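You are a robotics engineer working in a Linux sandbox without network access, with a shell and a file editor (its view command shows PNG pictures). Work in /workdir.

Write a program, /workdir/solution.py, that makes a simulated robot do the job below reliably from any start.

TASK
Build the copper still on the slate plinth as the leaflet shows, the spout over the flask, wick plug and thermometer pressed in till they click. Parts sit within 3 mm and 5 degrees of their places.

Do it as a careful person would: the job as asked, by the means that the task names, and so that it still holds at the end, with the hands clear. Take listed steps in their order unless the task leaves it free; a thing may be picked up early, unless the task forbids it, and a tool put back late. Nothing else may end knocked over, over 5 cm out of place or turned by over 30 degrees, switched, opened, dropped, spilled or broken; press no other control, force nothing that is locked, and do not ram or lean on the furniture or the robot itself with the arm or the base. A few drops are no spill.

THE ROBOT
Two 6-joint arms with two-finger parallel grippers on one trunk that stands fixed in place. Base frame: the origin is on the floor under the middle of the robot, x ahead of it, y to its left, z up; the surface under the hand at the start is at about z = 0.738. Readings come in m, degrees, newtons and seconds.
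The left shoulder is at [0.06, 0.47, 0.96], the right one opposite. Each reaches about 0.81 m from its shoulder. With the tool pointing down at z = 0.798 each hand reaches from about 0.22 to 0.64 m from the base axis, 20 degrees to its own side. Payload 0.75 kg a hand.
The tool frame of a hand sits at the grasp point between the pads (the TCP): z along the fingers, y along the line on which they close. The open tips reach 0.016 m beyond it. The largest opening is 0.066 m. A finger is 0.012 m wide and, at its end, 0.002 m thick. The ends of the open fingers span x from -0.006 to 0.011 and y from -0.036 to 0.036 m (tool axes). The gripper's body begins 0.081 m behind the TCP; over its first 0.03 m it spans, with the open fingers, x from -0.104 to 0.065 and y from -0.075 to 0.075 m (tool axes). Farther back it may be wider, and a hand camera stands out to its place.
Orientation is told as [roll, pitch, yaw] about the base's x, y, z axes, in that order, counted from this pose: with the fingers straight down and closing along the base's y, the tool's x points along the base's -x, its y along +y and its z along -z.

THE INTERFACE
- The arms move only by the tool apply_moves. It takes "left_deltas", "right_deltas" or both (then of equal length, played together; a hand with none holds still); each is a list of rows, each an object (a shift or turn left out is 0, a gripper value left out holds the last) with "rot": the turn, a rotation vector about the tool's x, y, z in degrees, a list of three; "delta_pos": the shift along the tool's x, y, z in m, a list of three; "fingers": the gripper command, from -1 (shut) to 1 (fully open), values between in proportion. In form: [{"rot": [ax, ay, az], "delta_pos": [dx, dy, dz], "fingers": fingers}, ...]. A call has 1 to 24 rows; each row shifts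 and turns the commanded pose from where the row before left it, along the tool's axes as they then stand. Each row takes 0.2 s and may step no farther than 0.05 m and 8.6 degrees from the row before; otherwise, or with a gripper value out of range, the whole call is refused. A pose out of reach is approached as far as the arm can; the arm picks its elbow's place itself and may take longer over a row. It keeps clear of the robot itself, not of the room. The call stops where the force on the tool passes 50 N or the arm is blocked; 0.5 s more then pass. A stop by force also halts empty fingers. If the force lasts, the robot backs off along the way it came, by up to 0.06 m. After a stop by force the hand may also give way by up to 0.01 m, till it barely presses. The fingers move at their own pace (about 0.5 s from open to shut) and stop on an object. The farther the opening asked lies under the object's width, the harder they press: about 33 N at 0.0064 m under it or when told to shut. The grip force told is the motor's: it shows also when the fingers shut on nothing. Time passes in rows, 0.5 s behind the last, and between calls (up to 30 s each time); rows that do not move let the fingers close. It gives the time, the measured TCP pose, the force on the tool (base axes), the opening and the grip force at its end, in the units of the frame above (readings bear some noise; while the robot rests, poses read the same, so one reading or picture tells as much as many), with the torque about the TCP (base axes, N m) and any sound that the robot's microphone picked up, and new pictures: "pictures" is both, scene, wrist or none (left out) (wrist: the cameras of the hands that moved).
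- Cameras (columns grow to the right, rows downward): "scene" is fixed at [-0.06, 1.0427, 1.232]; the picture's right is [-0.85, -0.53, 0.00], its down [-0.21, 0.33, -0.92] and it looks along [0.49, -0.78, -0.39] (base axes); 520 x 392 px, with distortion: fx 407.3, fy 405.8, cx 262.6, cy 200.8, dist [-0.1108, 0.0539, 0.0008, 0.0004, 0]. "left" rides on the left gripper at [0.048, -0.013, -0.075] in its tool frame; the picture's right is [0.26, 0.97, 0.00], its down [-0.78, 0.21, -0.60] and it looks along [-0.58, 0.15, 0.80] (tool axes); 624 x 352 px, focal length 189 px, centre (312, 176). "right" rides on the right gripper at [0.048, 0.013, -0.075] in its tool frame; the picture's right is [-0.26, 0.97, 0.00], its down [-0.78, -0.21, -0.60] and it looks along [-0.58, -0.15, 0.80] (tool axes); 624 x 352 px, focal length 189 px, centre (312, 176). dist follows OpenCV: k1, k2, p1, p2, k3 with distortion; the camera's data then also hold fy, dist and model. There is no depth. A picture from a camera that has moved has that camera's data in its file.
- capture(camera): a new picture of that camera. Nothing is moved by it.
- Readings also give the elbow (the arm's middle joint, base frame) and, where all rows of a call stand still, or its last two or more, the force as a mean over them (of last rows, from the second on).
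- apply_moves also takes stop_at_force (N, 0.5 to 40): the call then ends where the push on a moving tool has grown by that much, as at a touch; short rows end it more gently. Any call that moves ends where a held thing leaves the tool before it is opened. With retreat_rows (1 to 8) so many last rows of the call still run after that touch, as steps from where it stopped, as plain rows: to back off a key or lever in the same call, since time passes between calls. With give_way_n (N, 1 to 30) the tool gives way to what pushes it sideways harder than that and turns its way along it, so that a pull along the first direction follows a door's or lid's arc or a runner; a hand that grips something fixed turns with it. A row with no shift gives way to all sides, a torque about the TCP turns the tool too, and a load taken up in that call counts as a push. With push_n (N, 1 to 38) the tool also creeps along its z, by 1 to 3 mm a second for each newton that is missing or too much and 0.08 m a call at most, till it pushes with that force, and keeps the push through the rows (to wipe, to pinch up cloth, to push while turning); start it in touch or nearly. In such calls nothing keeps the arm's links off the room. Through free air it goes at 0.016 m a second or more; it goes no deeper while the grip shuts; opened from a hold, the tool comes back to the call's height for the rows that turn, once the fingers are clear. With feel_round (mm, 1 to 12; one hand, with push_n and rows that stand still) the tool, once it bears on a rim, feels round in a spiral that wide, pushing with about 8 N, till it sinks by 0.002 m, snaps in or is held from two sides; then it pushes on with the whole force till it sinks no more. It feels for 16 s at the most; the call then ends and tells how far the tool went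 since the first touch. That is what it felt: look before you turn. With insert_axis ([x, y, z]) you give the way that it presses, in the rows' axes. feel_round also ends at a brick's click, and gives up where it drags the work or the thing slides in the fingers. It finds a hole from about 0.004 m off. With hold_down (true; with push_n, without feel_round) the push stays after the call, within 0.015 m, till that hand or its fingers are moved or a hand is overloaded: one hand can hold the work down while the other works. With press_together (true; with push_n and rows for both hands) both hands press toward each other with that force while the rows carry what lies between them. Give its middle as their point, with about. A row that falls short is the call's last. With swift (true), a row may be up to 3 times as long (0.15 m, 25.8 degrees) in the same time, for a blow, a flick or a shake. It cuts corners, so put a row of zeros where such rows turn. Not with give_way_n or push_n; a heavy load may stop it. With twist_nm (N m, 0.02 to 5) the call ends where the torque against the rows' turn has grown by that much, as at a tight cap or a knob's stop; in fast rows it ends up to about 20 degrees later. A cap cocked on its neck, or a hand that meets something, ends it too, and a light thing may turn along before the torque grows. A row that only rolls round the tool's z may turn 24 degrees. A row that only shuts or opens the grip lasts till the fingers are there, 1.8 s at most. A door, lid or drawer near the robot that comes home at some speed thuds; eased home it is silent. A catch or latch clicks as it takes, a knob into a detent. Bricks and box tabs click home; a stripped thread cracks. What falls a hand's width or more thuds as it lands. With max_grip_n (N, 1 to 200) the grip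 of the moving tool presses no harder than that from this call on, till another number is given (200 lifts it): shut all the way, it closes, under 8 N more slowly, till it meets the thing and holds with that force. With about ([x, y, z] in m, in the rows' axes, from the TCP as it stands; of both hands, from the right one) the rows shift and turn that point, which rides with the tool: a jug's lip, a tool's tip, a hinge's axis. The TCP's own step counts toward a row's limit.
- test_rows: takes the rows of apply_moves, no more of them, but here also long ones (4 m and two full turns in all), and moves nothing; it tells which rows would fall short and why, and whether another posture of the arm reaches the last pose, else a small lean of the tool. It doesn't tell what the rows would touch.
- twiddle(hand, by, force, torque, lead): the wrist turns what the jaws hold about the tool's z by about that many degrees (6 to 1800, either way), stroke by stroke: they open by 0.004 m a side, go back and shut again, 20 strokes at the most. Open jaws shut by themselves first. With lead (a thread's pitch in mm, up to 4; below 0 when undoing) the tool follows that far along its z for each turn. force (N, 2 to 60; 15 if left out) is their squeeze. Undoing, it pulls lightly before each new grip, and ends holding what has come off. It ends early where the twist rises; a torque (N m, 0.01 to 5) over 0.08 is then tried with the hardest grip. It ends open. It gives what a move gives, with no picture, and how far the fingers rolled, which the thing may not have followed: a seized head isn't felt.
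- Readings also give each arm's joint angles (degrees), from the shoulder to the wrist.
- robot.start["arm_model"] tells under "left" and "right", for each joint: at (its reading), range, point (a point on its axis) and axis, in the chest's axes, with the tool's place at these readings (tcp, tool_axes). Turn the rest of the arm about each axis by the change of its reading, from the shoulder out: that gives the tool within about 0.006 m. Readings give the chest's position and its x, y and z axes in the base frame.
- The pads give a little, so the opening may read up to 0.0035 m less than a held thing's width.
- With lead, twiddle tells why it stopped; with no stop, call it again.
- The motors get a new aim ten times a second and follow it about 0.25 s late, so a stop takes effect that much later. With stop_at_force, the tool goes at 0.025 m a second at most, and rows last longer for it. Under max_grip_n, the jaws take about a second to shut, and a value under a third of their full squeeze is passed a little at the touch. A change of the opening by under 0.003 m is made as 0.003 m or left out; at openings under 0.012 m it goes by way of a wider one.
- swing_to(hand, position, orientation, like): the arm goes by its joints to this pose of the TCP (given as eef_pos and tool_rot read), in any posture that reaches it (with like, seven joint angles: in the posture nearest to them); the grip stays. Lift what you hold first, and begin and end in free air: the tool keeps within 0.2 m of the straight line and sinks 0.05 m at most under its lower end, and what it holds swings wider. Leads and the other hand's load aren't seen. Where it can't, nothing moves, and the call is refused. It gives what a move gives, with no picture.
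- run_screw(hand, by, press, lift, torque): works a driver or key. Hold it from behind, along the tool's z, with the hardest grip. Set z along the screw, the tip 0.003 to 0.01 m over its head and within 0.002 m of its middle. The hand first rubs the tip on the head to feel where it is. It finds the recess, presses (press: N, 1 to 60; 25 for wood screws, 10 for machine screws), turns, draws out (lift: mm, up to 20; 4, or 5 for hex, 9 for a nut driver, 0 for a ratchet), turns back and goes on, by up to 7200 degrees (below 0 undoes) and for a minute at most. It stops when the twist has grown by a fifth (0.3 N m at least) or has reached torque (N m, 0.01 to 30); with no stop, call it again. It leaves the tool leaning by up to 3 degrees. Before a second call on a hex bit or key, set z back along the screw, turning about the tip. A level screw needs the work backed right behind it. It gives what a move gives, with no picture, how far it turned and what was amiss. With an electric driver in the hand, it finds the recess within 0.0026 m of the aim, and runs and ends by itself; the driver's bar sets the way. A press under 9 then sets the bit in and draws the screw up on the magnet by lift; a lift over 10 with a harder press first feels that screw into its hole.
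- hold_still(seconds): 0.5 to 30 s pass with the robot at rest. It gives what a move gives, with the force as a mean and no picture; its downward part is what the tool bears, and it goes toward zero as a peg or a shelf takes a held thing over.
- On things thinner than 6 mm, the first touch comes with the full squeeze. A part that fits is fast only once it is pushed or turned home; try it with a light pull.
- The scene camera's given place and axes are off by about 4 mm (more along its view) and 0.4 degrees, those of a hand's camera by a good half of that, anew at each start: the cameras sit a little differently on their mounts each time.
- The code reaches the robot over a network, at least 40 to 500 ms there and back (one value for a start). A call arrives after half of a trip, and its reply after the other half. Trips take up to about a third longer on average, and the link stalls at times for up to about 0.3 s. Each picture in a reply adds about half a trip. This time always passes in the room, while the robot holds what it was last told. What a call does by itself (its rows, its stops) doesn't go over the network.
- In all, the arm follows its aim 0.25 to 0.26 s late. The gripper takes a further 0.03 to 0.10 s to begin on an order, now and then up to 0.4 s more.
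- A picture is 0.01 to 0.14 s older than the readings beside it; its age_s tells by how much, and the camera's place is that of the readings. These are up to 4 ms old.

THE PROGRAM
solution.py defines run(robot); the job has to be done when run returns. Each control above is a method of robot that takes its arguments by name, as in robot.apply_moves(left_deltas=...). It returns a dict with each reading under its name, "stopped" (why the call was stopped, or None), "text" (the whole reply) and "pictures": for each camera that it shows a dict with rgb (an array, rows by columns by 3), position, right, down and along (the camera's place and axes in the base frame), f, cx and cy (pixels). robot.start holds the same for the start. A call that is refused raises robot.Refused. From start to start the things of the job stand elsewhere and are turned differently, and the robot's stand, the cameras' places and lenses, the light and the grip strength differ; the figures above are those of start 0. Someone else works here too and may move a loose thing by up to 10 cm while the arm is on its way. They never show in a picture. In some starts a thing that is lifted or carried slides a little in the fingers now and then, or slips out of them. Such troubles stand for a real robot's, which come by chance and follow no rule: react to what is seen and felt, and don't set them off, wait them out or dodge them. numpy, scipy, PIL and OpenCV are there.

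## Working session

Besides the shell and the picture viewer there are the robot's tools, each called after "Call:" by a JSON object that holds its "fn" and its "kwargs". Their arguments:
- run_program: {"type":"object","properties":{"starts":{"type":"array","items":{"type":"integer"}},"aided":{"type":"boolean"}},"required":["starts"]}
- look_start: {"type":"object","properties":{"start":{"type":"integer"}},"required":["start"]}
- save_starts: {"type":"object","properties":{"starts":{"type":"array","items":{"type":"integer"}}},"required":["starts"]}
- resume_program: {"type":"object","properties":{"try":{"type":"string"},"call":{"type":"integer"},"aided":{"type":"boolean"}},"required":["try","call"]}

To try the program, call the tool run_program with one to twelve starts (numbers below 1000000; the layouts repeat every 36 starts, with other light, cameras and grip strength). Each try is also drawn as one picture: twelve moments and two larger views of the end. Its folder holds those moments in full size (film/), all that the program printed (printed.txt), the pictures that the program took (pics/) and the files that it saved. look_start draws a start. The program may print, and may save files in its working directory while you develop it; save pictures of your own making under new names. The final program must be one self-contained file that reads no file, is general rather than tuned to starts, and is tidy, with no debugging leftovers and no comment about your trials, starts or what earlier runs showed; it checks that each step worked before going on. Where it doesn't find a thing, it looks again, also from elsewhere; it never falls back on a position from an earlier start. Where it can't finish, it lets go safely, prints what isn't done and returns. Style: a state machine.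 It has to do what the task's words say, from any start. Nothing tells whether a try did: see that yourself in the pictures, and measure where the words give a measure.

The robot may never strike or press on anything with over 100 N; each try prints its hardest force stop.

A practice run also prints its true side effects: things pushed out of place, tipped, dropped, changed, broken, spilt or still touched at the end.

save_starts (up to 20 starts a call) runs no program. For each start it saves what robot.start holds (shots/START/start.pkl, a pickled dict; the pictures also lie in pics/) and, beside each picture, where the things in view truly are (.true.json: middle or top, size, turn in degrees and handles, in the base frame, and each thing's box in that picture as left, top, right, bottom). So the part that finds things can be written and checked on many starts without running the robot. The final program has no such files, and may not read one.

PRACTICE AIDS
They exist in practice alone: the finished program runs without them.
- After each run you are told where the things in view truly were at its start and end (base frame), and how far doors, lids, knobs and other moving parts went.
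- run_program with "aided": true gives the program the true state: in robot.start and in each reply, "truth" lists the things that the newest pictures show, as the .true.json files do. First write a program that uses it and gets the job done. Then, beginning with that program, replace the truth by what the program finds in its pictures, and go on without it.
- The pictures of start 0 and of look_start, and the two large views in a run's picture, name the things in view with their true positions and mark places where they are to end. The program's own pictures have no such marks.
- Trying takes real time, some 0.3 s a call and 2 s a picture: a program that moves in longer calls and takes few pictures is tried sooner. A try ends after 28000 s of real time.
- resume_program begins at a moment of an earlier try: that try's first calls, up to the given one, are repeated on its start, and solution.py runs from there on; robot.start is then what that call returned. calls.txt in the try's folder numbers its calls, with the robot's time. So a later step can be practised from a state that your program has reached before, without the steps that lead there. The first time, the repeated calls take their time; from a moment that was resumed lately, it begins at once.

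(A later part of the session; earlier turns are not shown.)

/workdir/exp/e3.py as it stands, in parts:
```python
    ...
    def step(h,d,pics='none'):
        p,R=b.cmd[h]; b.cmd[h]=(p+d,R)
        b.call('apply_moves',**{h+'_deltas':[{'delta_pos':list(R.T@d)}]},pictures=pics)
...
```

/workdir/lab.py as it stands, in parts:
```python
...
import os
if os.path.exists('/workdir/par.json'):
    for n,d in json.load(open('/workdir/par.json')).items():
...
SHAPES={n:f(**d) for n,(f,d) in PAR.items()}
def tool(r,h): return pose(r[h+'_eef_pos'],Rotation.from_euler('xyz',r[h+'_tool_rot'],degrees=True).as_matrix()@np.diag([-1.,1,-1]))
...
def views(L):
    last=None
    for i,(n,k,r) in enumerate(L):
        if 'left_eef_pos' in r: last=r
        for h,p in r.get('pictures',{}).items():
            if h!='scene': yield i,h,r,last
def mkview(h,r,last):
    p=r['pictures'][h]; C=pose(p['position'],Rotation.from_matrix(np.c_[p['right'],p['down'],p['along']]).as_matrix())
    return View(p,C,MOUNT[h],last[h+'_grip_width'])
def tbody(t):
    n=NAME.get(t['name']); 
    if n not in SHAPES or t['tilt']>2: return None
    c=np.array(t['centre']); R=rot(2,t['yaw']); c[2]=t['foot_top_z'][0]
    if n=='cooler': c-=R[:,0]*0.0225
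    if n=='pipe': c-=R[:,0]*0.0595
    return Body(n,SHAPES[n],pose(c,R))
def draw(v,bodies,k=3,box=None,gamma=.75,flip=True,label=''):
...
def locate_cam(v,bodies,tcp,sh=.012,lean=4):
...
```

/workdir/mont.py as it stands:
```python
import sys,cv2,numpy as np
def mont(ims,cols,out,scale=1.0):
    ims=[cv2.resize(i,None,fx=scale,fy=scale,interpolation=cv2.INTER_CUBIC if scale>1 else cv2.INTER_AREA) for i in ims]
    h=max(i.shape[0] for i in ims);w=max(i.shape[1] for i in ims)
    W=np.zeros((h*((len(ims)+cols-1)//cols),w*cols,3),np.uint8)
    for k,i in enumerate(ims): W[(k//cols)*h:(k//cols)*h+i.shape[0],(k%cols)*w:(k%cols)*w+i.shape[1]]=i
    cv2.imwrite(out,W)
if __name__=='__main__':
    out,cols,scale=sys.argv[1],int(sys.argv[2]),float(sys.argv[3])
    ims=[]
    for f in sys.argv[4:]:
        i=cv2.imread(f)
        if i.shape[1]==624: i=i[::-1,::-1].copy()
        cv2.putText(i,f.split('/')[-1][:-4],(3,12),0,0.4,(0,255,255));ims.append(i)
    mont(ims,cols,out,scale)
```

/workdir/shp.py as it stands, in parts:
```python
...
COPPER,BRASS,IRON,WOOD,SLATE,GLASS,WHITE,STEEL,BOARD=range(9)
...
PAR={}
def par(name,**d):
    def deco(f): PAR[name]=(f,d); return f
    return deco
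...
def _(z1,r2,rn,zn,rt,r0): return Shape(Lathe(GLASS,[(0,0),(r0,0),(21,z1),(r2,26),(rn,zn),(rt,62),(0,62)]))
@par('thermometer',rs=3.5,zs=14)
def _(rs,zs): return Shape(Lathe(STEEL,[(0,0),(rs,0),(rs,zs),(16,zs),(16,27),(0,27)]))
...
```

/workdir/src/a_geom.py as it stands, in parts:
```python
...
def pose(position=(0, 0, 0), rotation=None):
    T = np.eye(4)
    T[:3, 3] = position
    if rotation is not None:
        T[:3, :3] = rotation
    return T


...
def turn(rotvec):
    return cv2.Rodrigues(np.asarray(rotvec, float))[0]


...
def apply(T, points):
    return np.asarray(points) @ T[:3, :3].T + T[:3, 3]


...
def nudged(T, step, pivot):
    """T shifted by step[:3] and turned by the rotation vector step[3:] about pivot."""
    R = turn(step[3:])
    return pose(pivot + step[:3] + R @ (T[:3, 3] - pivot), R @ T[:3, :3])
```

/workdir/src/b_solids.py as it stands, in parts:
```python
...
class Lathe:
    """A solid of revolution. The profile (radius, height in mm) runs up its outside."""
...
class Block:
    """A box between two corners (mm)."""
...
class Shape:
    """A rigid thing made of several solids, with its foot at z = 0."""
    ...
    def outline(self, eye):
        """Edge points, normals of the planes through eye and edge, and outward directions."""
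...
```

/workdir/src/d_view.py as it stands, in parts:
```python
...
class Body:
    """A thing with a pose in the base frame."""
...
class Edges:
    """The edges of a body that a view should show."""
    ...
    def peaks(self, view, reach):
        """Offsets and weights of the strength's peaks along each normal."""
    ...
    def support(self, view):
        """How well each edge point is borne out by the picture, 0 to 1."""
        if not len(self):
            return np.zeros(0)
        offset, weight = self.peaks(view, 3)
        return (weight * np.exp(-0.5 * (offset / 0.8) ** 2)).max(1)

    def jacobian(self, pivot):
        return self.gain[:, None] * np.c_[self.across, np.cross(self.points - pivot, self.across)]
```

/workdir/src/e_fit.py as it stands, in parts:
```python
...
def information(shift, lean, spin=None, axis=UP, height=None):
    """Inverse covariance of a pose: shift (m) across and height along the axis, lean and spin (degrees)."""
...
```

View /workdir/v/m.png

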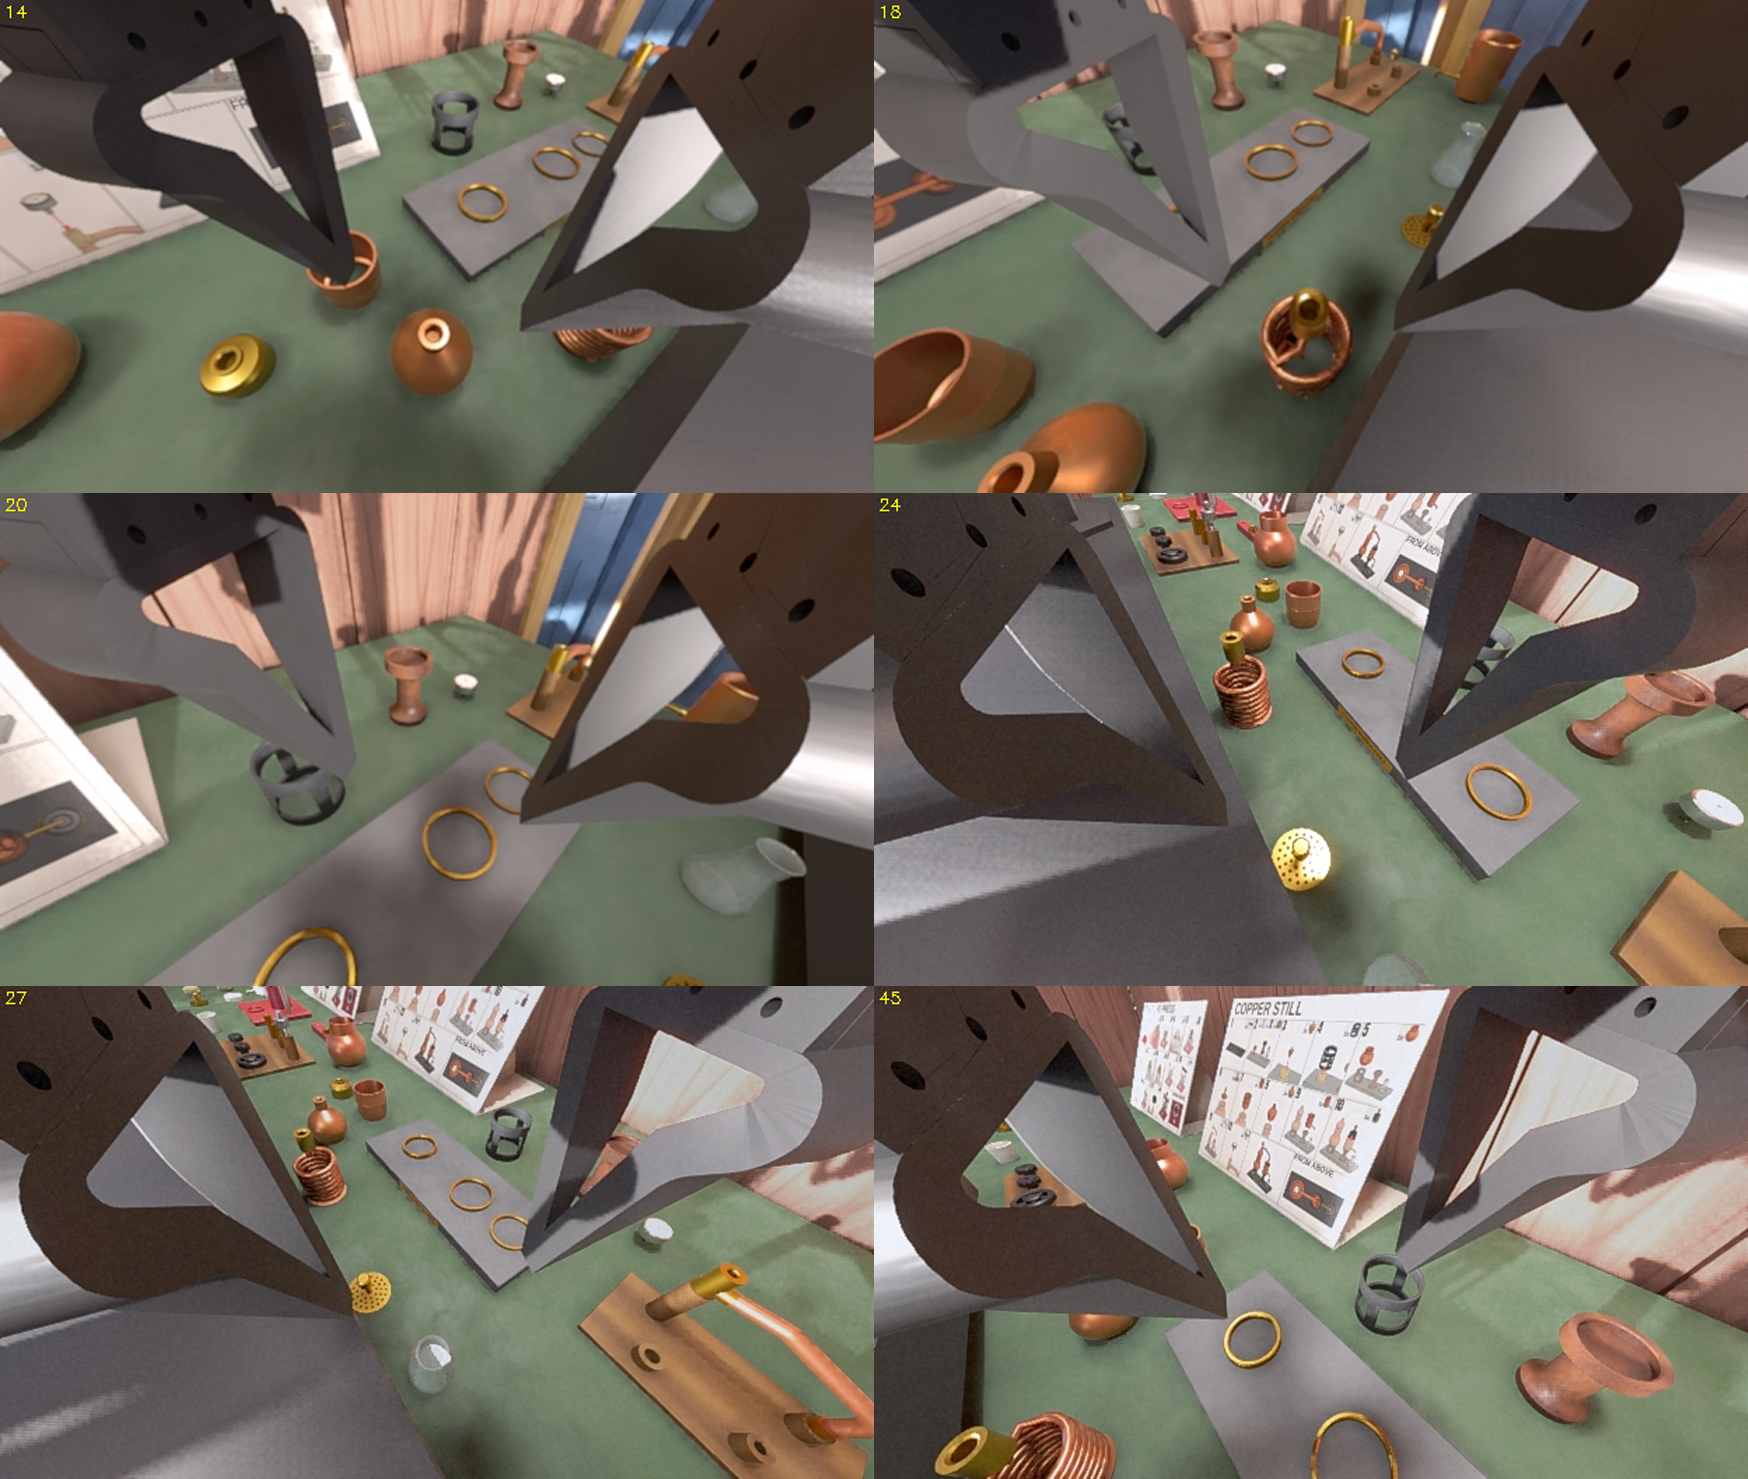

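```bash
cd /workdir && python - <<'E'
s=open('shp.py').read()
s=s.replace("NAME={","""@par('pipe',zh=54,rh=3.6,zt=65,rt=5.5,x1=42,z1=65,x2=104,z2=50,z3=22,zc=12,rc=8,rs=4,xe=120,zs=42,rf=6.2,xf=18)
def _(zh,rh,zt,rt,x1,z1,x2,z2,z3,zc,rc,rs,xe,zs,rf,xf): return Shape(Lathe(BRASS,[(0,zs),(rs,zs),(rs,zh),(9,zh),(9,82),(rh,82),(rh,68),(0,68)]),rod(BRASS,rf,(8,0,zt),(xf,0,zt)),rod(COPPER,rt,(xf,0,zt),(x1,0,z1)),rod(COPPER,rt,(x1,0,z1),(x2,0,z2)),rod(COPPER,rt,(x2,0,z2),(xe,0,z3)),
    Lathe(BRASS,[(0,0),(rs,0),(rs,zc),(rc,zc),(rc,z3),(0,z3)],pose((xe*MM,0,0))))
@par('holder',zb=8,xp=-60,yp=25,rp=9,xs=60,zs=24,rs=10,xa=-35,ya=-22,xb=30,za=20,ra=10,rh=4.6)
def _(zb,xp,yp,rp,xs,zs,rs,xa,ya,xb,za,ra,rh):
    sock=lambda x,y,r,z: Lathe(BOARD,[(r,zb),(r,z),(rh,z),(rh,z-10),(0,z-10)],pose((x*MM,y*MM,0)))
    return Shape(Block(BOARD,(-100,-50,0),(100,50,zb)),sock(xp,yp,rp,66),sock(xs,yp,rs,zs),sock(xa,ya,ra,za),sock(xb,ya,ra,za))
NAME={""")
open('shp.py','w').write(s)
E
cat > ba0.py <<'E'
# coarse camera poses for logged pictures
from lab import *
import sys
out={}
for run in sys.argv[1:]:
    L=pickle.load(open(f'runs/{run}/log.pkl','rb')); known={}
    for i,h,r,last in views(L):
        if run.startswith('007') and i%6: continue
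        for t in r.get('truth',[]): known[t['name']]=t
        z0=known['slate plinth']['foot_top_z'][0]
        T=[t for t in known.values() if t['name'] in NAME and t['foot_top_z'][0]<z0+.014 and t['tilt']<1]
        B=[b for b in map(tbody,T) if b]
        v=mkview(h,r,last); res=locate_cam(v,B,tool(last,h)[:3,3])
        if res is None: continue
        s,n,st,bs,sd=res
        print(run,i,h,int(s),n,st[:3]*1e3,np.degrees(st[3:]),sd[:3]*1e3,flush=True)
        out[run,i,h]=dict(s=s,n=n,step=st,T=T,sd=sd)
    pickle.dump(out,open(f'ba0_{run}.pkl','wb')); out={}
E
export OMP_NUM_THREADS=1 OPENBLAS_NUM_THREADS=1; (python ba0.py 010_start30 > o1.txt &  python ba0.py 005_start4 007_start7 > o2.txt; wait); cut -c1-130 o1.txt | head -150; cut -c1-130 o2.txt
```

```text
010_start30 0 right 482 878 [-2.77  4.64  0.73] [ 1.18 -0.86 -0.67] [0.93 1.03 0.7 ]
010_start30 0 left 763 1330 [-0.96  6.43  3.68] [-0.99  5.39  1.54] [1.28 0.94 0.84]
010_start30 3 left 939 1590 [-0.27  7.06 -4.16] [-1.84  3.96  3.22] [0.48 0.37 0.3 ]
010_start30 4 left 944 1620 [-1.88  9.43 -2.8 ] [-1.74  4.29  3.22] [0.47 0.37 0.3 ]
010_start30 10 left 935 1745 [-0.05  9.57 -1.6 ] [-0.86  4.04  4.12] [0.33 0.35 0.16]
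010_start30 16 left 588 1360 [ 0.23 11.97 -2.56] [-0.98  3.48  4.32] [0.35 0.34 0.15]
010_start30 18 left 530 1132 [ 0.15 12.35 -1.92] [-1.26  3.04  4.32] [0.4  0.38 0.2 ]
010_start30 19 left 735 1411 [ 0.67  9.26 -1.01] [-1.78  5.07  2.84] [0.63 0.43 0.41]
010_start30 20 left 829 1443 [ 0.66 10.25 -1.38] [-1.28  5.36  1.87] [0.72 0.65 0.42]
010_start30 21 right 301 522 [ 3.05 -1.82 -9.83] [ 3.68 -0.91  0.71] [2.25 1.33 1.66]
010_start30 23 right 654 1286 [-2.79 -1.74  2.81] [ 1.25 -0.26 -0.28] [0.72 0.82 0.6 ]
010_start30 31 left 599 1379 [ 0.21 11.83 -3.95] [-1.67  4.49  4.22] [0.4  0.38 0.21]
010_start30 34 left 253 566 [-2.91  5.66 -0.62] [-2.27  3.51  3.24] [0.85 0.64 0.64]
010_start30 35 left 257 567 [-3.53  5.42 -0.26] [-2.04  3.58  3.12] [0.83 0.65 0.62]
010_start30 41 left 199 387 [-5.29  9.32 -1.42] [-2.67 -0.05  3.96] [0.75 0.74 0.34]
010_start30 47 left 103 306 [-1.95  9.5  -1.72] [2.34 2.4  1.44] [0.74 0.67 0.3 ]
010_start30 49 left 26 89 [  2.86  14.02 -29.28] [ -8.64 -18.67   4.13] [5.3  4.13 5.68]
010_start30 50 left 285 563 [ 0.55 10.01 -1.95] [-4.03  4.49  1.76] [0.83 0.65 0.5 ]
010_start30 51 left 851 1436 [-0.22  8.88 -0.63] [-1.23  5.51  1.87] [0.72 0.65 0.43]
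010_start30 52 right 418 746 [-2.05 -0.18 -8.35] [ 3.23 -1.24  0.15] [1.82 1.26 1.36]
010_start30 54 right 700 1354 [-3.12 -2.74  1.3 ] [ 1.26 -0.38 -0.46] [0.76 0.87 0.65]
010_start30 62 left 108 242 [ 8.68  2.47 -6.81] [-2.31  1.33  2.52] [11.65  0.81  0.93]
010_start30 65 left 338 556 [-8.21  7.66 -1.58] [-2.68  2.79  1.93] [1.46 0.77 0.6 ]
010_start30 66 left 315 521 [-7.16  8.14 -1.07] [-2.62  3.01  2.1 ] [1.3  0.77 0.62]
010_start30 69 left 408 795 [-2.45  9.57 -1.05] [-2.28  3.81  2.77] [0.53 0.56 0.27]
010_start30 75 left 369 779 [-1.07 10.03 -3.05] [-1.88  4.06  2.88] [0.44 0.45 0.18]
010_start30 77 left 223 422 [-2.08  6.45 -4.39] [-0.91  2.79  3.7 ] [0.72 0.61 0.29]
010_start30 78 left 219 333 [-9.24  6.61  0.58] [-2.57  2.52  2.1 ] [2.46 1.44 0.93]
010_start30 79 left 260 742 [-0.17 13.25 -4.63] [-2.04  5.37  1.81] [1.12 1.15 0.81]
010_start30 80 right 271 706 [ 1.75  0.08 -5.4 ] [ 3.06 -0.39  0.37] [1.88 1.24 2.01]
010_start30 82 right 681 1412 [-3.89  0.49  2.24] [ 1.08 -0.35 -0.41] [0.66 0.73 0.57]
010_start30 90 left 218 372 [-0.3   9.05 -2.68] [-1.72  3.82  3.16] [0.74 0.62 0.3 ]
010_start30 93 left 993 1747 [-3.81  7.11 -4.01] [-2.03  3.45  3.52] [0.56 0.38 0.35]
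010_start30 94 left 976 1737 [-2.46  6.9  -3.56] [-2.08  3.59  3.59] [0.57 0.39 0.35]
010_start30 100 left 613 1187 [-3.17 10.52 -1.89] [-1.93  2.38  4.56] [0.45 0.43 0.2 ]
010_start30 106 left 294 632 [ 0.12  9.7  -3.26] [-1.87  3.12  4.88] [0.74 0.55 0.32]
010_start30 108 left 411 905 [-0.72  9.98 -3.96] [-1.51  2.61  4.7 ] [0.63 0.51 0.3 ]
010_start30 109 left 945 1732 [-3.26  7.34 -4.66] [-2.67  3.59  3.38] [0.65 0.44 0.46]
010_start30 110 left 835 1434 [ 1.27  9.55 -1.24] [-1.3   5.43  1.81] [0.74 0.62 0.39]
010_start30 111 right 383 671 [ 0.03 -2.58 -7.31] [ 3.13 -0.99  0.67] [1.82 1.22 1.33]
010_start30 113 right 723 1402 [-2.11 -1.87  1.33] [ 1.3  -0.46 -0.17] [0.72 0.85 0.61]
010_start30 121 left 398 892 [-0.26  8.19 -5.42] [-1.66  2.39  4.65] [0.67 0.53 0.35]
010_start30 124 left 554 1015 [-1.13  6.87 -5.58] [-3.03  3.59  3.56] [0.73 0.78 0.98]
010_start30 125 left 533 991 [-3.38  5.62 -4.36] [-2.69  3.52  3.51] [0.74 0.78 1.02]
010_start30 131 left 343 665 [-2.5   8.25 -1.2 ] [-1.27  3.16  4.71] [0.64 0.61 0.57]
010_start30 137 left 335 662 [ 0.15  9.81 -1.71] [-0.29  3.1   5.04] [0.6  0.62 0.26]
010_start30 139 left 444 819 [ 0.3  12.32 -6.4 ] [-1.54  2.85  4.86] [0.62 0.59 0.35]
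010_start30 140 left 952 1675 [-3.56  4.74 -3.41] [-2.91  3.54  3.36] [0.8  0.51 0.67]
010_start30 141 left 864 1434 [ 1.63  9.89 -1.8 ] [-1.35  5.38  1.84] [0.74 0.64 0.4 ]
010_start30 142 right 454 803 [ 1.71 -0.86 -7.24] [ 3.17 -0.76  0.58] [1.56 1.06 1.17]
010_start30 143 right 54 87 [9.37 9.2  7.47] [1.66 1.16 0.35] [11.09 11.75  4.06]
010_start30 144 right 758 1468 [-4.62 -0.51  1.48] [ 1.28 -0.63 -0.37] [0.67 0.78 0.56]
010_start30 149 left 430 846 [ 1.57  9.23 -8.26] [-1.65  2.85  4.85] [0.62 0.6  0.44]
010_start30 152 left 683 1184 [ 1.19  9.68 -6.62] [-0.98  4.35  2.1 ] [0.57 0.64 0.52]
010_start30 153 left 683 1176 [ 5.1  14.25 -0.68] [-0.79  5.3   2.49] [0.57 0.61 0.48]
010_start30 159 left 659 1324 [ 2.82 11.98  0.24] [-0.54  5.02  3.31] [0.39 0.43 0.28]
010_start30 165 left 618 1253 [ 4.07 12.44  0.05] [-0.48  4.6   3.49] [0.4  0.42 0.22]
010_start30 167 left 230 531 [ 5.27 11.64 -2.28] [-0.33  4.45  3.19] [0.45 0.43 0.34]
010_start30 168 left 452 803 [ 4.41 15.    0.97] [-0.83  5.57  2.1 ] [0.8 0.9 0.5]
010_start30 169 left 878 1458 [ 3.27 14.   -1.31] [-1.28  5.41  2.34] [0.72 0.64 0.39]
010_start30 170 right 450 783 [-0.86  0.79 -7.89] [ 3.25 -1.15  0.61] [1.69 1.13 1.22]
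010_start30 172 right 762 1460 [-1.63 -1.26  1.31] [ 1.32 -0.32 -0.08] [0.71 0.81 0.58]
010_start30 180 left 205 510 [ 6.76 12.79 -3.8 ] [-0.1  4.1  3.2] [0.44 0.42 0.32]
010_start30 192 right 64 125 [-14.6   -1.08   9.17] [ 2.56 -4.72  0.  ] [0.9  0.81 0.48]
010_start30 198 right 83 182 [3.47 2.74 5.22] [0.94 6.71 0.03] [1.23 0.8  0.28]
010_start30 202 right 405 863 [-2.04 -1.04 -5.78] [ 2.78 -1.21  0.09] [1.52 0.96 1.23]
010_start30 203 left 430 830 [ 4.37 11.86 -8.13] [-1.05  4.23  3.  ] [1.51 0.94 1.25]
010_start30 205 left 804 1529 [ 9.52 19.87 -6.49] [-0.4   4.21  5.  ] [0.73 0.62 0.65]
010_start30 216 right 845 1477 [-5.07  0.15  0.75] [ 0.59 -1.15 -0.39] [0.49 0.49 0.37]
010_start30 217 right 815 1432 [-1.63  1.45  1.96] [ 0.61 -1.11 -0.42] [0.5  0.52 0.37]
010_start30 223 right 759 1345 [-2.28  1.68  2.54] [ 0.63 -1.11 -0.38] [0.38 0.44 0.19]
010_start30 229 right 577 1084 [-2.31  1.57  2.1 ] [ 0.68 -0.93 -0.16] [0.38 0.43 0.16]
010_start30 231 right 362 723 [-1.62  1.31  2.64] [ 0.82 -0.92 -0.2 ] [0.45 0.59 0.31]
010_start30 232 right 544 1271 [-2.1   0.4   3.02] [ 0.74 -1.3  -0.39] [0.66 0.61 0.52]
010_start30 233 right 406 1069 [-2.75  0.91  0.11] [ 1.66 -1.34 -0.42] [0.72 0.66 0.59]
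010_start30 234 left 360 766 [-0.24 11.45 -7.04] [-1.01  4.03  3.01] [1.58 0.94 1.55]
010_start30 235 left 38 181 [-18.02   2.9   22.71] [-0.12 -0.9  -0.02] [2.92 6.99 2.93]
010_start30 236 left 743 1478 [ 9.91 20.85 -6.28] [-0.19  3.94  5.46] [0.71 0.61 0.66]
010_start30 241 right 344 678 [-2.16  2.7   3.23] [ 0.6  -0.95 -0.5 ] [0.45 0.61 0.32]
010_start30 244 right 735 1280 [-4.08 -1.28 -2.46] [ 2.07 -1.44 -0.28] [0.65 0.72 0.58]
010_start30 245 right 780 1313 [-3.76 -0.69 -1.25] [ 2.02 -1.16 -0.39] [0.64 0.7  0.54]
010_start30 251 right 851 1548 [-1.98  1.84 -0.85] [ 1.75 -0.97 -0.42] [0.45 0.55 0.29]
010_start30 257 right 688 1476 [-1.12  3.39 -6.7 ] [ 1.81 -2.49 -0.14] [0.43 0.52 0.23]
010_start30 259 right 519 1065 [-0.88  3.53 -6.36] [ 1.84 -2.65 -0.3 ] [0.45 0.54 0.24]
010_start30 260 right 323 733 [-2.29 -1.19  1.72] [ 1.97 -0.75 -0.44] [0.96 1.09 0.73]
010_start30 261 right 418 949 [-5.72 -1.85 -0.9 ] [ 1.92 -2.24 -0.95] [1.01 1.02 0.71]
010_start30 262 left 459 933 [ 0.65  7.32 -7.67] [-0.96  3.82  2.71] [1.33 0.87 1.12]
010_start30 263 left 44 292 [-8.35 27.78 16.99] [-3.57 -8.61 -1.99] [2.38 3.05 3.23]
010_start30 264 left 787 1492 [10.25 18.85 -6.42] [-0.53  4.2   5.4 ] [0.78 0.71 0.68]
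010_start30 272 right 387 872 [-0.94  1.98 -7.85] [ 2.23 -2.93 -0.02] [0.58 0.83 0.48]
010_start30 275 right 669 1267 [-4.57  1.78  3.69] [-0.98 -1.51 -0.91] [0.58 0.5  0.44]
010_start30 276 right 673 1279 [-3.35  3.07  3.99] [-0.99 -1.44 -0.67] [0.58 0.5  0.44]
010_start30 282 right 422 932 [-3.1   1.76  2.39] [-0.39 -1.74 -0.72] [0.52 0.49 0.22]
010_start30 288 right 214 423 [-0.88 -1.86  1.33] [ 1.7  -1.24  0.18] [0.74 0.78 0.45]
010_start30 290 right 268 588 [-1.28  2.63  2.79] [-0.43 -1.67 -0.54] [0.92 0.71 0.31]
010_start30 291 right 612 1097 [-1.34  2.51  2.48] [-0.54 -1.72 -0.61] [0.83 0.6  0.87]
010_start30 292 right 553 1122 [-4.67 -1.2  -1.25] [ 2.02 -1.97 -0.39] [0.83 0.71 0.61]
010_start30 293 left 368 751 [ 5.84 12.55 -9.28] [-1.56  4.47  3.49] [1.5  1.17 1.3 ]
010_start30 294 left 27 162 [-12.37 -10.72  42.02] [ 3.07 -1.61 -0.54] [3.11 7.8  5.31]
010_start30 295 left 754 1509 [ 9.37 20.42 -5.33] [-0.4   4.47  4.98] [0.72 0.65 0.64]
010_start30 303 right 291 642 [-0.49  2.87  2.75] [-0.48 -1.63 -0.55] [0.86 0.69 0.3 ]
010_start30 306 right 94 166 [ -4.64   0.28 -17.44] [ 1.3  -7.53  0.99] [1.76 1.82 1.6 ]
010_start30 307 right 90 161 [ -6.96  -5.94 -13.52] [ 3.48 -7.08  1.32] [1.68 1.81 1.26]
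010_start30 313 right 62 111 [ 6.35  1.75 -1.12] [ 0.1   3.59 -2.32] [0.9  0.92 0.67]
010_start30 319 right 69 114 [3.41 1.07 1.68] [0.41 1.27 0.01] [0.84 0.89 0.38]
010_start30 321 right 45 89 [1.69 0.97 1.6 ] [-1.41  1.72 -2.85] [0.81 0.73 0.44]
010_start30 322 right 36 87 [-5.21 -7.   -4.85] [ 3.97 -3.94  0.17] [9.34 6.77 2.  ]
010_start30 323 right 538 1053 [-3.84  3.78  2.31] [ 1.05 -0.46 -0.56] [0.79 0.71 0.63]
010_start30 324 left 412 809 [ 9.04 17.54 -7.42] [-1.35  4.17  3.62] [1.48 0.97 1.22]
010_start30 326 left 743 1436 [ 8.66 19.85 -5.62] [-0.6   4.36  4.87] [0.78 0.66 0.69]
010_start30 334 right 47 78 [0.04 0.79 0.52] [ 0.5  -4.97  0.01] [0.92 0.88 0.53]
010_start30 337 right 442 753 [-3.5   3.88  4.47] [-0.14 -0.91 -0.53] [0.76 0.5  0.73]
010_start30 338 right 440 764 [-2.    2.27  2.9 ] [ 0.15 -1.32 -0.61] [0.78 0.46 0.56]
010_start30 344 right 473 903 [-3.53  1.38  1.67] [ 0.21 -2.23 -0.27] [0.5  0.41 0.19]
010_start30 350 right 417 966 [-2.57  1.52  1.97] [ 0.34 -2.29 -0.32] [0.44 0.38 0.15]
010_start30 352 right 361 689 [-7.47  4.28 -0.21] [-0.19 -4.27 -1.07] [0.5  0.46 0.19]
010_start30 353 right 421 699 [-0.86  3.22  3.89] [ 0.25 -0.92 -0.68] [1.02 0.67 0.91]
010_start30 354 right 594 1107 [-5.15  1.09 -1.05] [ 1.82 -1.49 -0.21] [0.81 0.71 0.61]
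010_start30 355 left 527 1059 [-5.9   5.41 -4.99] [-0.78  4.13  2.26] [1.13 0.83 0.69]
010_start30 356 left 21 35 [ 2.8  6.9 -7.7] [-0.1   2.99  6.95] [16.72 16.89 16.26]
010_start30 357 left 760 1476 [10.76 20.33 -5.98] [-0.17  3.99  5.24] [0.72 0.64 0.63]
010_start30 365 right 355 681 [-4.94  2.17  0.65] [ 0.58 -2.47 -0.86] [0.5  0.45 0.19]
005_start4 0 right 912 1595 [-5.2  -1.23  2.58] [ 1.09  0.97 -4.59] [0.88 0.62 0.45]
005_start4 0 left 730 1228 [ 7.76 -2.99 -3.78] [ 1.97 -1.19  1.82] [1.19 0.61 0.46]
005_start4 2 left 598 1147 [-4.14 -3.81 -3.22] [-0.41 -3.91  1.37] [0.57 0.56 0.34]
005_start4 3 left 561 1131 [-2.61 -3.09 -2.12] [ 0.15 -2.74  0.28] [0.5  0.57 0.23]
005_start4 5 left 458 901 [-2.68  4.08 -1.16] [ 1.48 -2.88  0.68] [0.55 0.57 0.35]
005_start4 6 left 261 537 [-0.82 -0.11 -1.69] [ 0.73 -2.13  0.21] [0.47 0.54 0.28]
005_start4 8 left 209 406 [-1.13  4.26 -3.63] [ 2.56 -1.84  0.83] [0.87 0.82 0.48]
005_start4 9 left 218 443 [-3.13  1.48 -2.41] [ 2.28 -2.38 -0.  ] [0.72 0.74 0.33]
005_start4 11 left 723 1373 [ 0.36 -1.74 -2.14] [ 1.21 -2.62  0.59] [0.41 0.42 0.26]
005_start4 12 left 598 1125 [-0.1  -0.99 -0.62] [ 1.19 -2.17  0.37] [0.34 0.37 0.21]
005_start4 14 left 993 1627 [ 0.33 -0.31 -2.74] [ 0.9  -3.05  0.62] [0.42 0.4  0.43]
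005_start4 15 left 918 1572 [ 0.   -1.36 -3.39] [ 0.83 -2.93  0.31] [0.38 0.35 0.36]
005_start4 17 left 1119 1979 [-1.5  -5.31 -2.07] [ 0.38 -3.2   0.82] [0.36 0.39 0.33]
005_start4 18 left 1116 2028 [ 0.42 -1.66 -5.73] [ 0.02 -3.11  0.59] [0.35 0.38 0.27]
005_start4 20 left 795 1339 [ 3.   -3.26 -4.44] [-0.55 -2.41  1.37] [0.62 0.49 0.3 ]
005_start4 21 left 696 1155 [ 1.   -2.95 -5.95] [-0.32 -2.41  0.48] [0.48 0.42 0.2 ]
005_start4 24 right 957 1668 [-0.57 -1.61  0.58] [ 0.74  1.26 -4.92] [0.37 0.42 0.43]
005_start4 25 right 792 1558 [-0.31 -3.33 -0.72] [ 1.03  0.94 -5.16] [0.39 0.44 0.39]
005_start4 27 right 1082 1930 [-1.75 -5.27  1.94] [ 0.91  1.23 -5.27] [0.47 0.42 0.46]
005_start4 28 right 1045 1926 [-1.74 -3.83 -0.14] [ 0.9   1.11 -5.3 ] [0.38 0.4  0.39]
005_start4 30 right 579 1026 [-3.27 -1.5   5.59] [ 1.05  0.7  -5.41] [0.61 0.63 0.47]
005_start4 31 right 529 1012 [-3.04  0.13  3.08] [ 1.06  0.68 -5.33] [0.54 0.56 0.35]
005_start4 33 right 432 770 [1.43 2.35 6.02] [ 0.16  0.67 -4.84] [1.14 0.89 0.85]
005_start4 34 right 178 538 [-21.52  -1.55  -3.56] [ 1.93 -9.87 -5.92] [0.77 0.6  0.6 ]
005_start4 36 right 490 963 [-2.77  4.56  2.41] [ 0.09  0.31 -4.65] [0.95 0.5  0.44]
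005_start4 37 right 454 944 [-3.09  3.14  1.72] [ 0.1   0.13 -5.02] [0.78 0.47 0.38]
005_start4 39 right 480 839 [-2.7  -0.37  1.04] [ 1.77  0.27 -4.49] [0.95 0.58 0.95]
005_start4 40 right 289 435 [-1.   -1.64 -0.05] [ 1.42  2.16 -5.17] [0.76 0.65 0.58]
005_start4 42 right 557 929 [-3.61 -0.99  1.83] [ 2.22  0.62 -4.29] [0.74 0.66 0.48]
005_start4 43 right 535 911 [-3.02 -3.57  0.18] [ 1.88  1.53 -4.58] [0.65 0.61 0.34]
005_start4 45 right 746 1344 [-4.65 -3.33  0.26] [ 1.67  1.29 -4.7 ] [0.6 0.5 0.3]
005_start4 46 right 654 1162 [-1.89 -4.24 -2.55] [ 1.56  1.41 -4.9 ] [0.46 0.42 0.21]
007_start7 0 right 691 1072 [ 2.49  5.38 -3.75] [-0.22 -1.19  1.4 ] [0.85 0.89 0.58]
007_start7 0 left 721 1313 [-0.77 -3.82 -1.68] [-1.5  -0.74  1.24] [0.8  0.9  0.59]
007_start7 48 left 745 1460 [-1.12 -6.08 -2.1 ] [-1.51 -1.15  1.57] [0.44 0.5  0.22]
007_start7 54 left 663 1309 [ 0.08 -4.   -1.82] [-1.82 -0.66  1.25] [0.5  0.51 0.25]
007_start7 60 left 733 1426 [-1.14 -5.92 -2.14] [-1.53 -1.13  1.6 ] [0.44 0.5  0.22]
007_start7 102 left 445 791 [-3.4  -3.56 -7.09] [-1.06 -2.    1.1 ] [0.66 0.77 1.  ]
```

```bash
cd /workdir && cat > ba.py <<'E'
# bundle adjustment of shapes, part poses and cameras
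from lab import *
from scipy.spatial import cKDTree
import scipy.linalg as sl
def params():
    return [(n,k) for n,(f,d) in PAR.items() for k in d]
class BA:
    def __init__(s): s.V=[]; s.B={}; s.cam={}
    def add_body(s,key,body,prior): 
        if key not in s.B: s.B[key]=dict(b=body,step=np.zeros(6),prior=prior)
    def add_view(s,key,v,tcp,step,keys,prior=None):
        s.V.append(dict(key=key,v=v,C=v.camera.copy(),tcp=tcp,step=step.copy(),keys=keys,prior=information(.02,8) if prior is None else prior)); s.cam.setdefault((key[0],key[2]),np.zeros(1))
    def body(s,k):
        e=s.B[k]; b=e['b']; return Body(b.name,SHAPES[b.name],nudged(b.T,e['step'],b.T[:3,3]))
    def setcam(s,w):
        w['v'].camera=inv(nudged(np.eye(4),w['step'],w['tcp']))@w['C']; w['v'].f=188.9*(1+s.cam[w['key'][0],w['key'][2]][0])
    def iterate(s,reach,shape=True,fscale=.004,fixed=()):
        P=params() if shape else []; P=[p for p in P if p not in fixed and p[0] not in fixed]; pi={p:i for i,p in enumerate(P)}
        pert={}
        for n,k in P:
            f,d=PAR[n]; pert[n,k]=f(**{**d,k:d[k]+.15})
        bi={k:len(P)+6*i for i,k in enumerate(s.B)}; o=len(P)+6*len(s.B); ci={k:o+i for i,k in enumerate(s.cam)}; o+=len(ci); N=o+6*len(s.V)
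        data=[]
        for vi,w in enumerate(s.V):
            s.setcam(w); v=w['v']; bs=[s.body(k) for k in w['keys']]; eye=v.camera[:3,3]; piv=w['tcp']; M=nudged(np.eye(4),w['step'],piv)
            for k,b in zip(w['keys'],bs):
                e=Edges(v,b,[x for x in bs if x is not b],cell=2)
                if len(e)<8: continue
                off,wt=e.peaks(v,reach); sup=e.support(v).mean()
                if sup<.15: continue
                dist=np.linalg.norm(b.middle-eye)
                pts=apply(M,e.points); ac=e.across@M[:3,:3].T
                cols=list(range(bi[k],bi[k]+6))+list(range(o+6*vi,o+6*vi+6))+[ci[w['key'][0],w['key'][2]]]
                J=[e.jacobian(b.T[:3,3]),e.gain[:,None]*np.c_[ac,np.cross(pts-piv-w['step'][:3],ac)],((e.uv-v.centre)*e.normal).sum(1)[:,None]]
                if dist<(.24 if b.name not in('plinth','holder') else .4):
                    le=apply(inv(b.T),eye); lp=apply(inv(b.T),e.points); la=e.across@b.T[:3,:3]
                    for p in P:
                        if p[0]!=b.name: continue
                        q,qa,_=pert[p].outline(le); d,j=cKDTree(np.c_[q,qa*.0015]).query(np.c_[lp,la*.0015])
                        g=((q[j]-lp)*(la+qa[j])/2).sum(1)/.15; g[(d>.0012)|(np.abs(g)>.002)]=0
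                        J.append((g*e.gain)[:,None]); cols.append(pi[p])
                data.append((np.array(cols),np.hstack(J),off,wt))
        H0=np.zeros((N,N)); g0=np.zeros(N)
        for p,i in pi.items(): H0[i,i]=1/1.0**2
        for k,e in s.B.items(): sl_=slice(bi[k],bi[k]+6); H0[sl_,sl_]=e['prior']; g0[sl_]=-e['prior']@e['step']
        for k,i in ci.items(): H0[i,i]=1/fscale**2; g0[i]=-s.cam[k][0]/fscale**2
        for vi,w in enumerate(s.V): sl_=slice(o+6*vi,o+6*vi+6); H0[sl_,sl_]=w['prior']; g0[sl_]=-w['prior']@w['step']
        dx=np.zeros(N)
        for sigma in np.geomspace(.55*reach,.22*reach,4):
            H=H0.copy(); g=g0.copy(); sw=se=0
            for cols,J,off,wt in data:
                miss=off-(J@dx[cols])[:,None]; w=wt*np.exp(-.5*(miss/sigma)**2); w/=w.sum(1,keepdims=True)+.15; sw+=w.sum(); se+=(w*miss**2).sum(); w/=3*max(sigma,.7)**2
                H[np.ix_(cols,cols)]+=J.T@(J*w.sum(1)[:,None]); g[cols]+=J.T@(w*off).sum(1)
            c=sl.cho_factor(H); dx=sl.cho_solve(c,g)
        s.sd={p:x for p,x in zip(P,np.sqrt(np.diag(sl.cho_solve(c,np.eye(N)[:,:len(P)])[:len(P)])))}
        for (n,k),i in pi.items(): PAR[n][1][k]=round(PAR[n][1][k]+float(np.clip(dx[i],-2,2)),2)
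        for n,(f,d) in PAR.items(): SHAPES[n]=f(**d)
        def comp(st,d): return np.r_[st[:3]+d[:3],cv2.Rodrigues(turn(d[3:])@turn(st[3:]))[0].ravel()]
        for k,e in s.B.items(): e['step']=comp(e['step'],dx[bi[k]:bi[k]+6])
        for k,i in ci.items(): s.cam[k]+=dx[i]
        for vi,w in enumerate(s.V): w['step']=comp(w['step'],dx[o+6*vi:o+6*vi+6]); s.setcam(w)
        print('reach',reach,'weight',int(sw),'rms',round(np.sqrt(se/sw),3),flush=True)
    def report(s):
        for n,(f,d) in PAR.items(): print(n,' '.join(f"{k}={v:.1f}"+('?' if s.sd.get((n,k),9)>.3 else '') for k,v in d.items()))
        print({k:round(float(v[0]),4) for k,v in s.cam.items()})
        json.dump({n:d for n,(f,d) in PAR.items()},open('par.json','w'))
    def show(s,items,cols=4,out='v/m.png'):
        ims=[]
        for run,i,name in items:
            w=[w for w in s.V if w['key'][1]==i and w['key'][0].startswith(run)][0]; bs=sorted([s.body(k) for k in w['keys']],key=lambda b:b.name!=name)
            ims.append(draw(w['v'],bs,k=5,box='auto',label=f'{i}'))
        mont(ims,cols,out,.85)
E
cat > ba1.py <<'E'
from ba import *
A=BA(); meta={}
for run in ('010_start30','005_start4','007_start7'):
    L=pickle.load(open(f'runs/{run}/log.pkl','rb')); R=pickle.load(open(f'ba0_{run}.pkl','rb'))
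    for i,h,r,last in views(L):
        e=R.get((run,i,h))
        if not e or (e['s']<200 and i not in(47,198,319)) or (e['s']/e['n']<.4 and i not in(47,198,319)): continue
        keys=[]
        for t in e['T']:
            b=tbody(t)
            if b is None: continue
            k=(run,b.name,tuple(t['centre']),t['yaw']); keys.append(k)
            A.add_body(k,b,information(.0005,.05,{'plinth':.4,'cooler':.5,'stove':.5,'pipe':.4,'holder':.4}.get(b.name,.01),height=.0003))
        A.add_view((run,i,h),mkview(h,r,last),tool(last,h)[:3,3],e['step'],keys); meta[run,i,h]={k:v for k,v in last.items() if k not in('pictures','truth','text')}
    del L
print(len(A.V),len(A.B))
A.iterate(4,False)
for r in (6,5,4,3,3,2.5): A.iterate(r)
A.report()
pickle.dump([(w['key'],w['v'].camera,w['C'],w['step'],meta[w['key']]) for w in A.V],open('ba1_cams.pkl','wb'))
A.show([('010',i,n) for i,n in ((16,'stove'),(47,'burner'),(75,'boiler'),(106,'column'),(137,'dome'),(165,'sieve'),(198,'flask'),(229,'pillar'),(257,'coil'),(282,'cooler'),(319,'thermometer'),(350,'pipe'),(344,'holder'),(223,'pipe'))]+[('005',27,'holder'),('005',21,'plinth')])
E
time python ba1.py
```

```text
141 57
reach 4 weight 120079 rms 0.814
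reach 6 weight 134345 rms 1.067
reach 5 weight 130120 rms 0.898
reach 4 weight 124386 rms 0.76
reach 3 weight 115080 rms 0.611
reach 3 weight 117051 rms 0.603
reach 2.5 weight 111421 rms 0.525
plinth zt=21.8 zb=6.0 x1=-85.4 x2=35.0 x3=107.6 r1=21.5 r2=23.9 r3=20.9 t=5.0
burner z1=18.5 r2=18.4 z2=23.4 rn=9.4 rh=6.1 r0=20.1
stove ri=27.5 z1=9.8 z2=44.8 w=5.7 r0=29.3 ri0=28.7
boiler rs=24.1? zs=4.7? rb=30.2? r1=39.9 z2=33.5? r3=36.6 zn=60.4 rn=26.2 ri=24.7 zl=59.9 rl=19.4
column rs=22.7 zs=9.6 ri=24.2 rl=20.3 zl=11.2
dome rs=23.2 zs=8.2? rb=25.4? z2=22.4? r3=25.4 r4=13.0? zn=50.8? rn=9.2 rh=5.0
sieve z1=2.7 rs=2.8 zk=22.8 rk=6.1
pillar rf=23.9 zf=8.9 rw=13.8 z1=19.9 z2=60.6 zt=70.4 ri=20.8 zi=74.5 r1=13.8 r2=13.8
cooler rs=19.0? zs=9.1 ro=29.6 ri=27.9 zi=12.8? zl=79.9 za=20.6? zb=17.9 xb=70.3? zc=6.3? xc=72.5? rp=2.5
coil ro=25.7 zt=60.1 zk=77.6 rk=9.1 rh=5.5 rb=25.4 ri=21.5
flask z1=9.3? r2=17.5 rn=11.3 zn=42.4? rt=12.5 r0=20.6
thermometer rs=3.4? zs=13.9?
wick rs=5.0? z1=8.0? z2=18.0? rw=3.0?
pipe zh=54.0? rh=3.9 zt=62.2 rt=5.8 x1=49.7? z1=66.2 x2=106.8? z2=50.4 z3=20.2? zc=11.5? rc=7.1 rs=4.0? xe=118.4 zs=42.0? rf=6.3 xf=16.8?
holder zb=6.0 xp=-59.8 yp=25.0 rp=9.8 xs=59.8 zs=21.1 rs=9.9 xa=-33.6 ya=-25.5 xb=33.6 za=19.0 ra=5.4 rh=4.9
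{('010_start30', 'right'): 0.0016, ('010_start30', 'left'): 0.0028, ('005_start4', 'right'): 0.0028, ('005_start4', 'left'): 0.0045, ('007_start7', 'right'): 0.0023, ('007_start7', 'left'): 0.0015}
real	0m45.362s
user	0m45.445s
sys	0m1.758s
```

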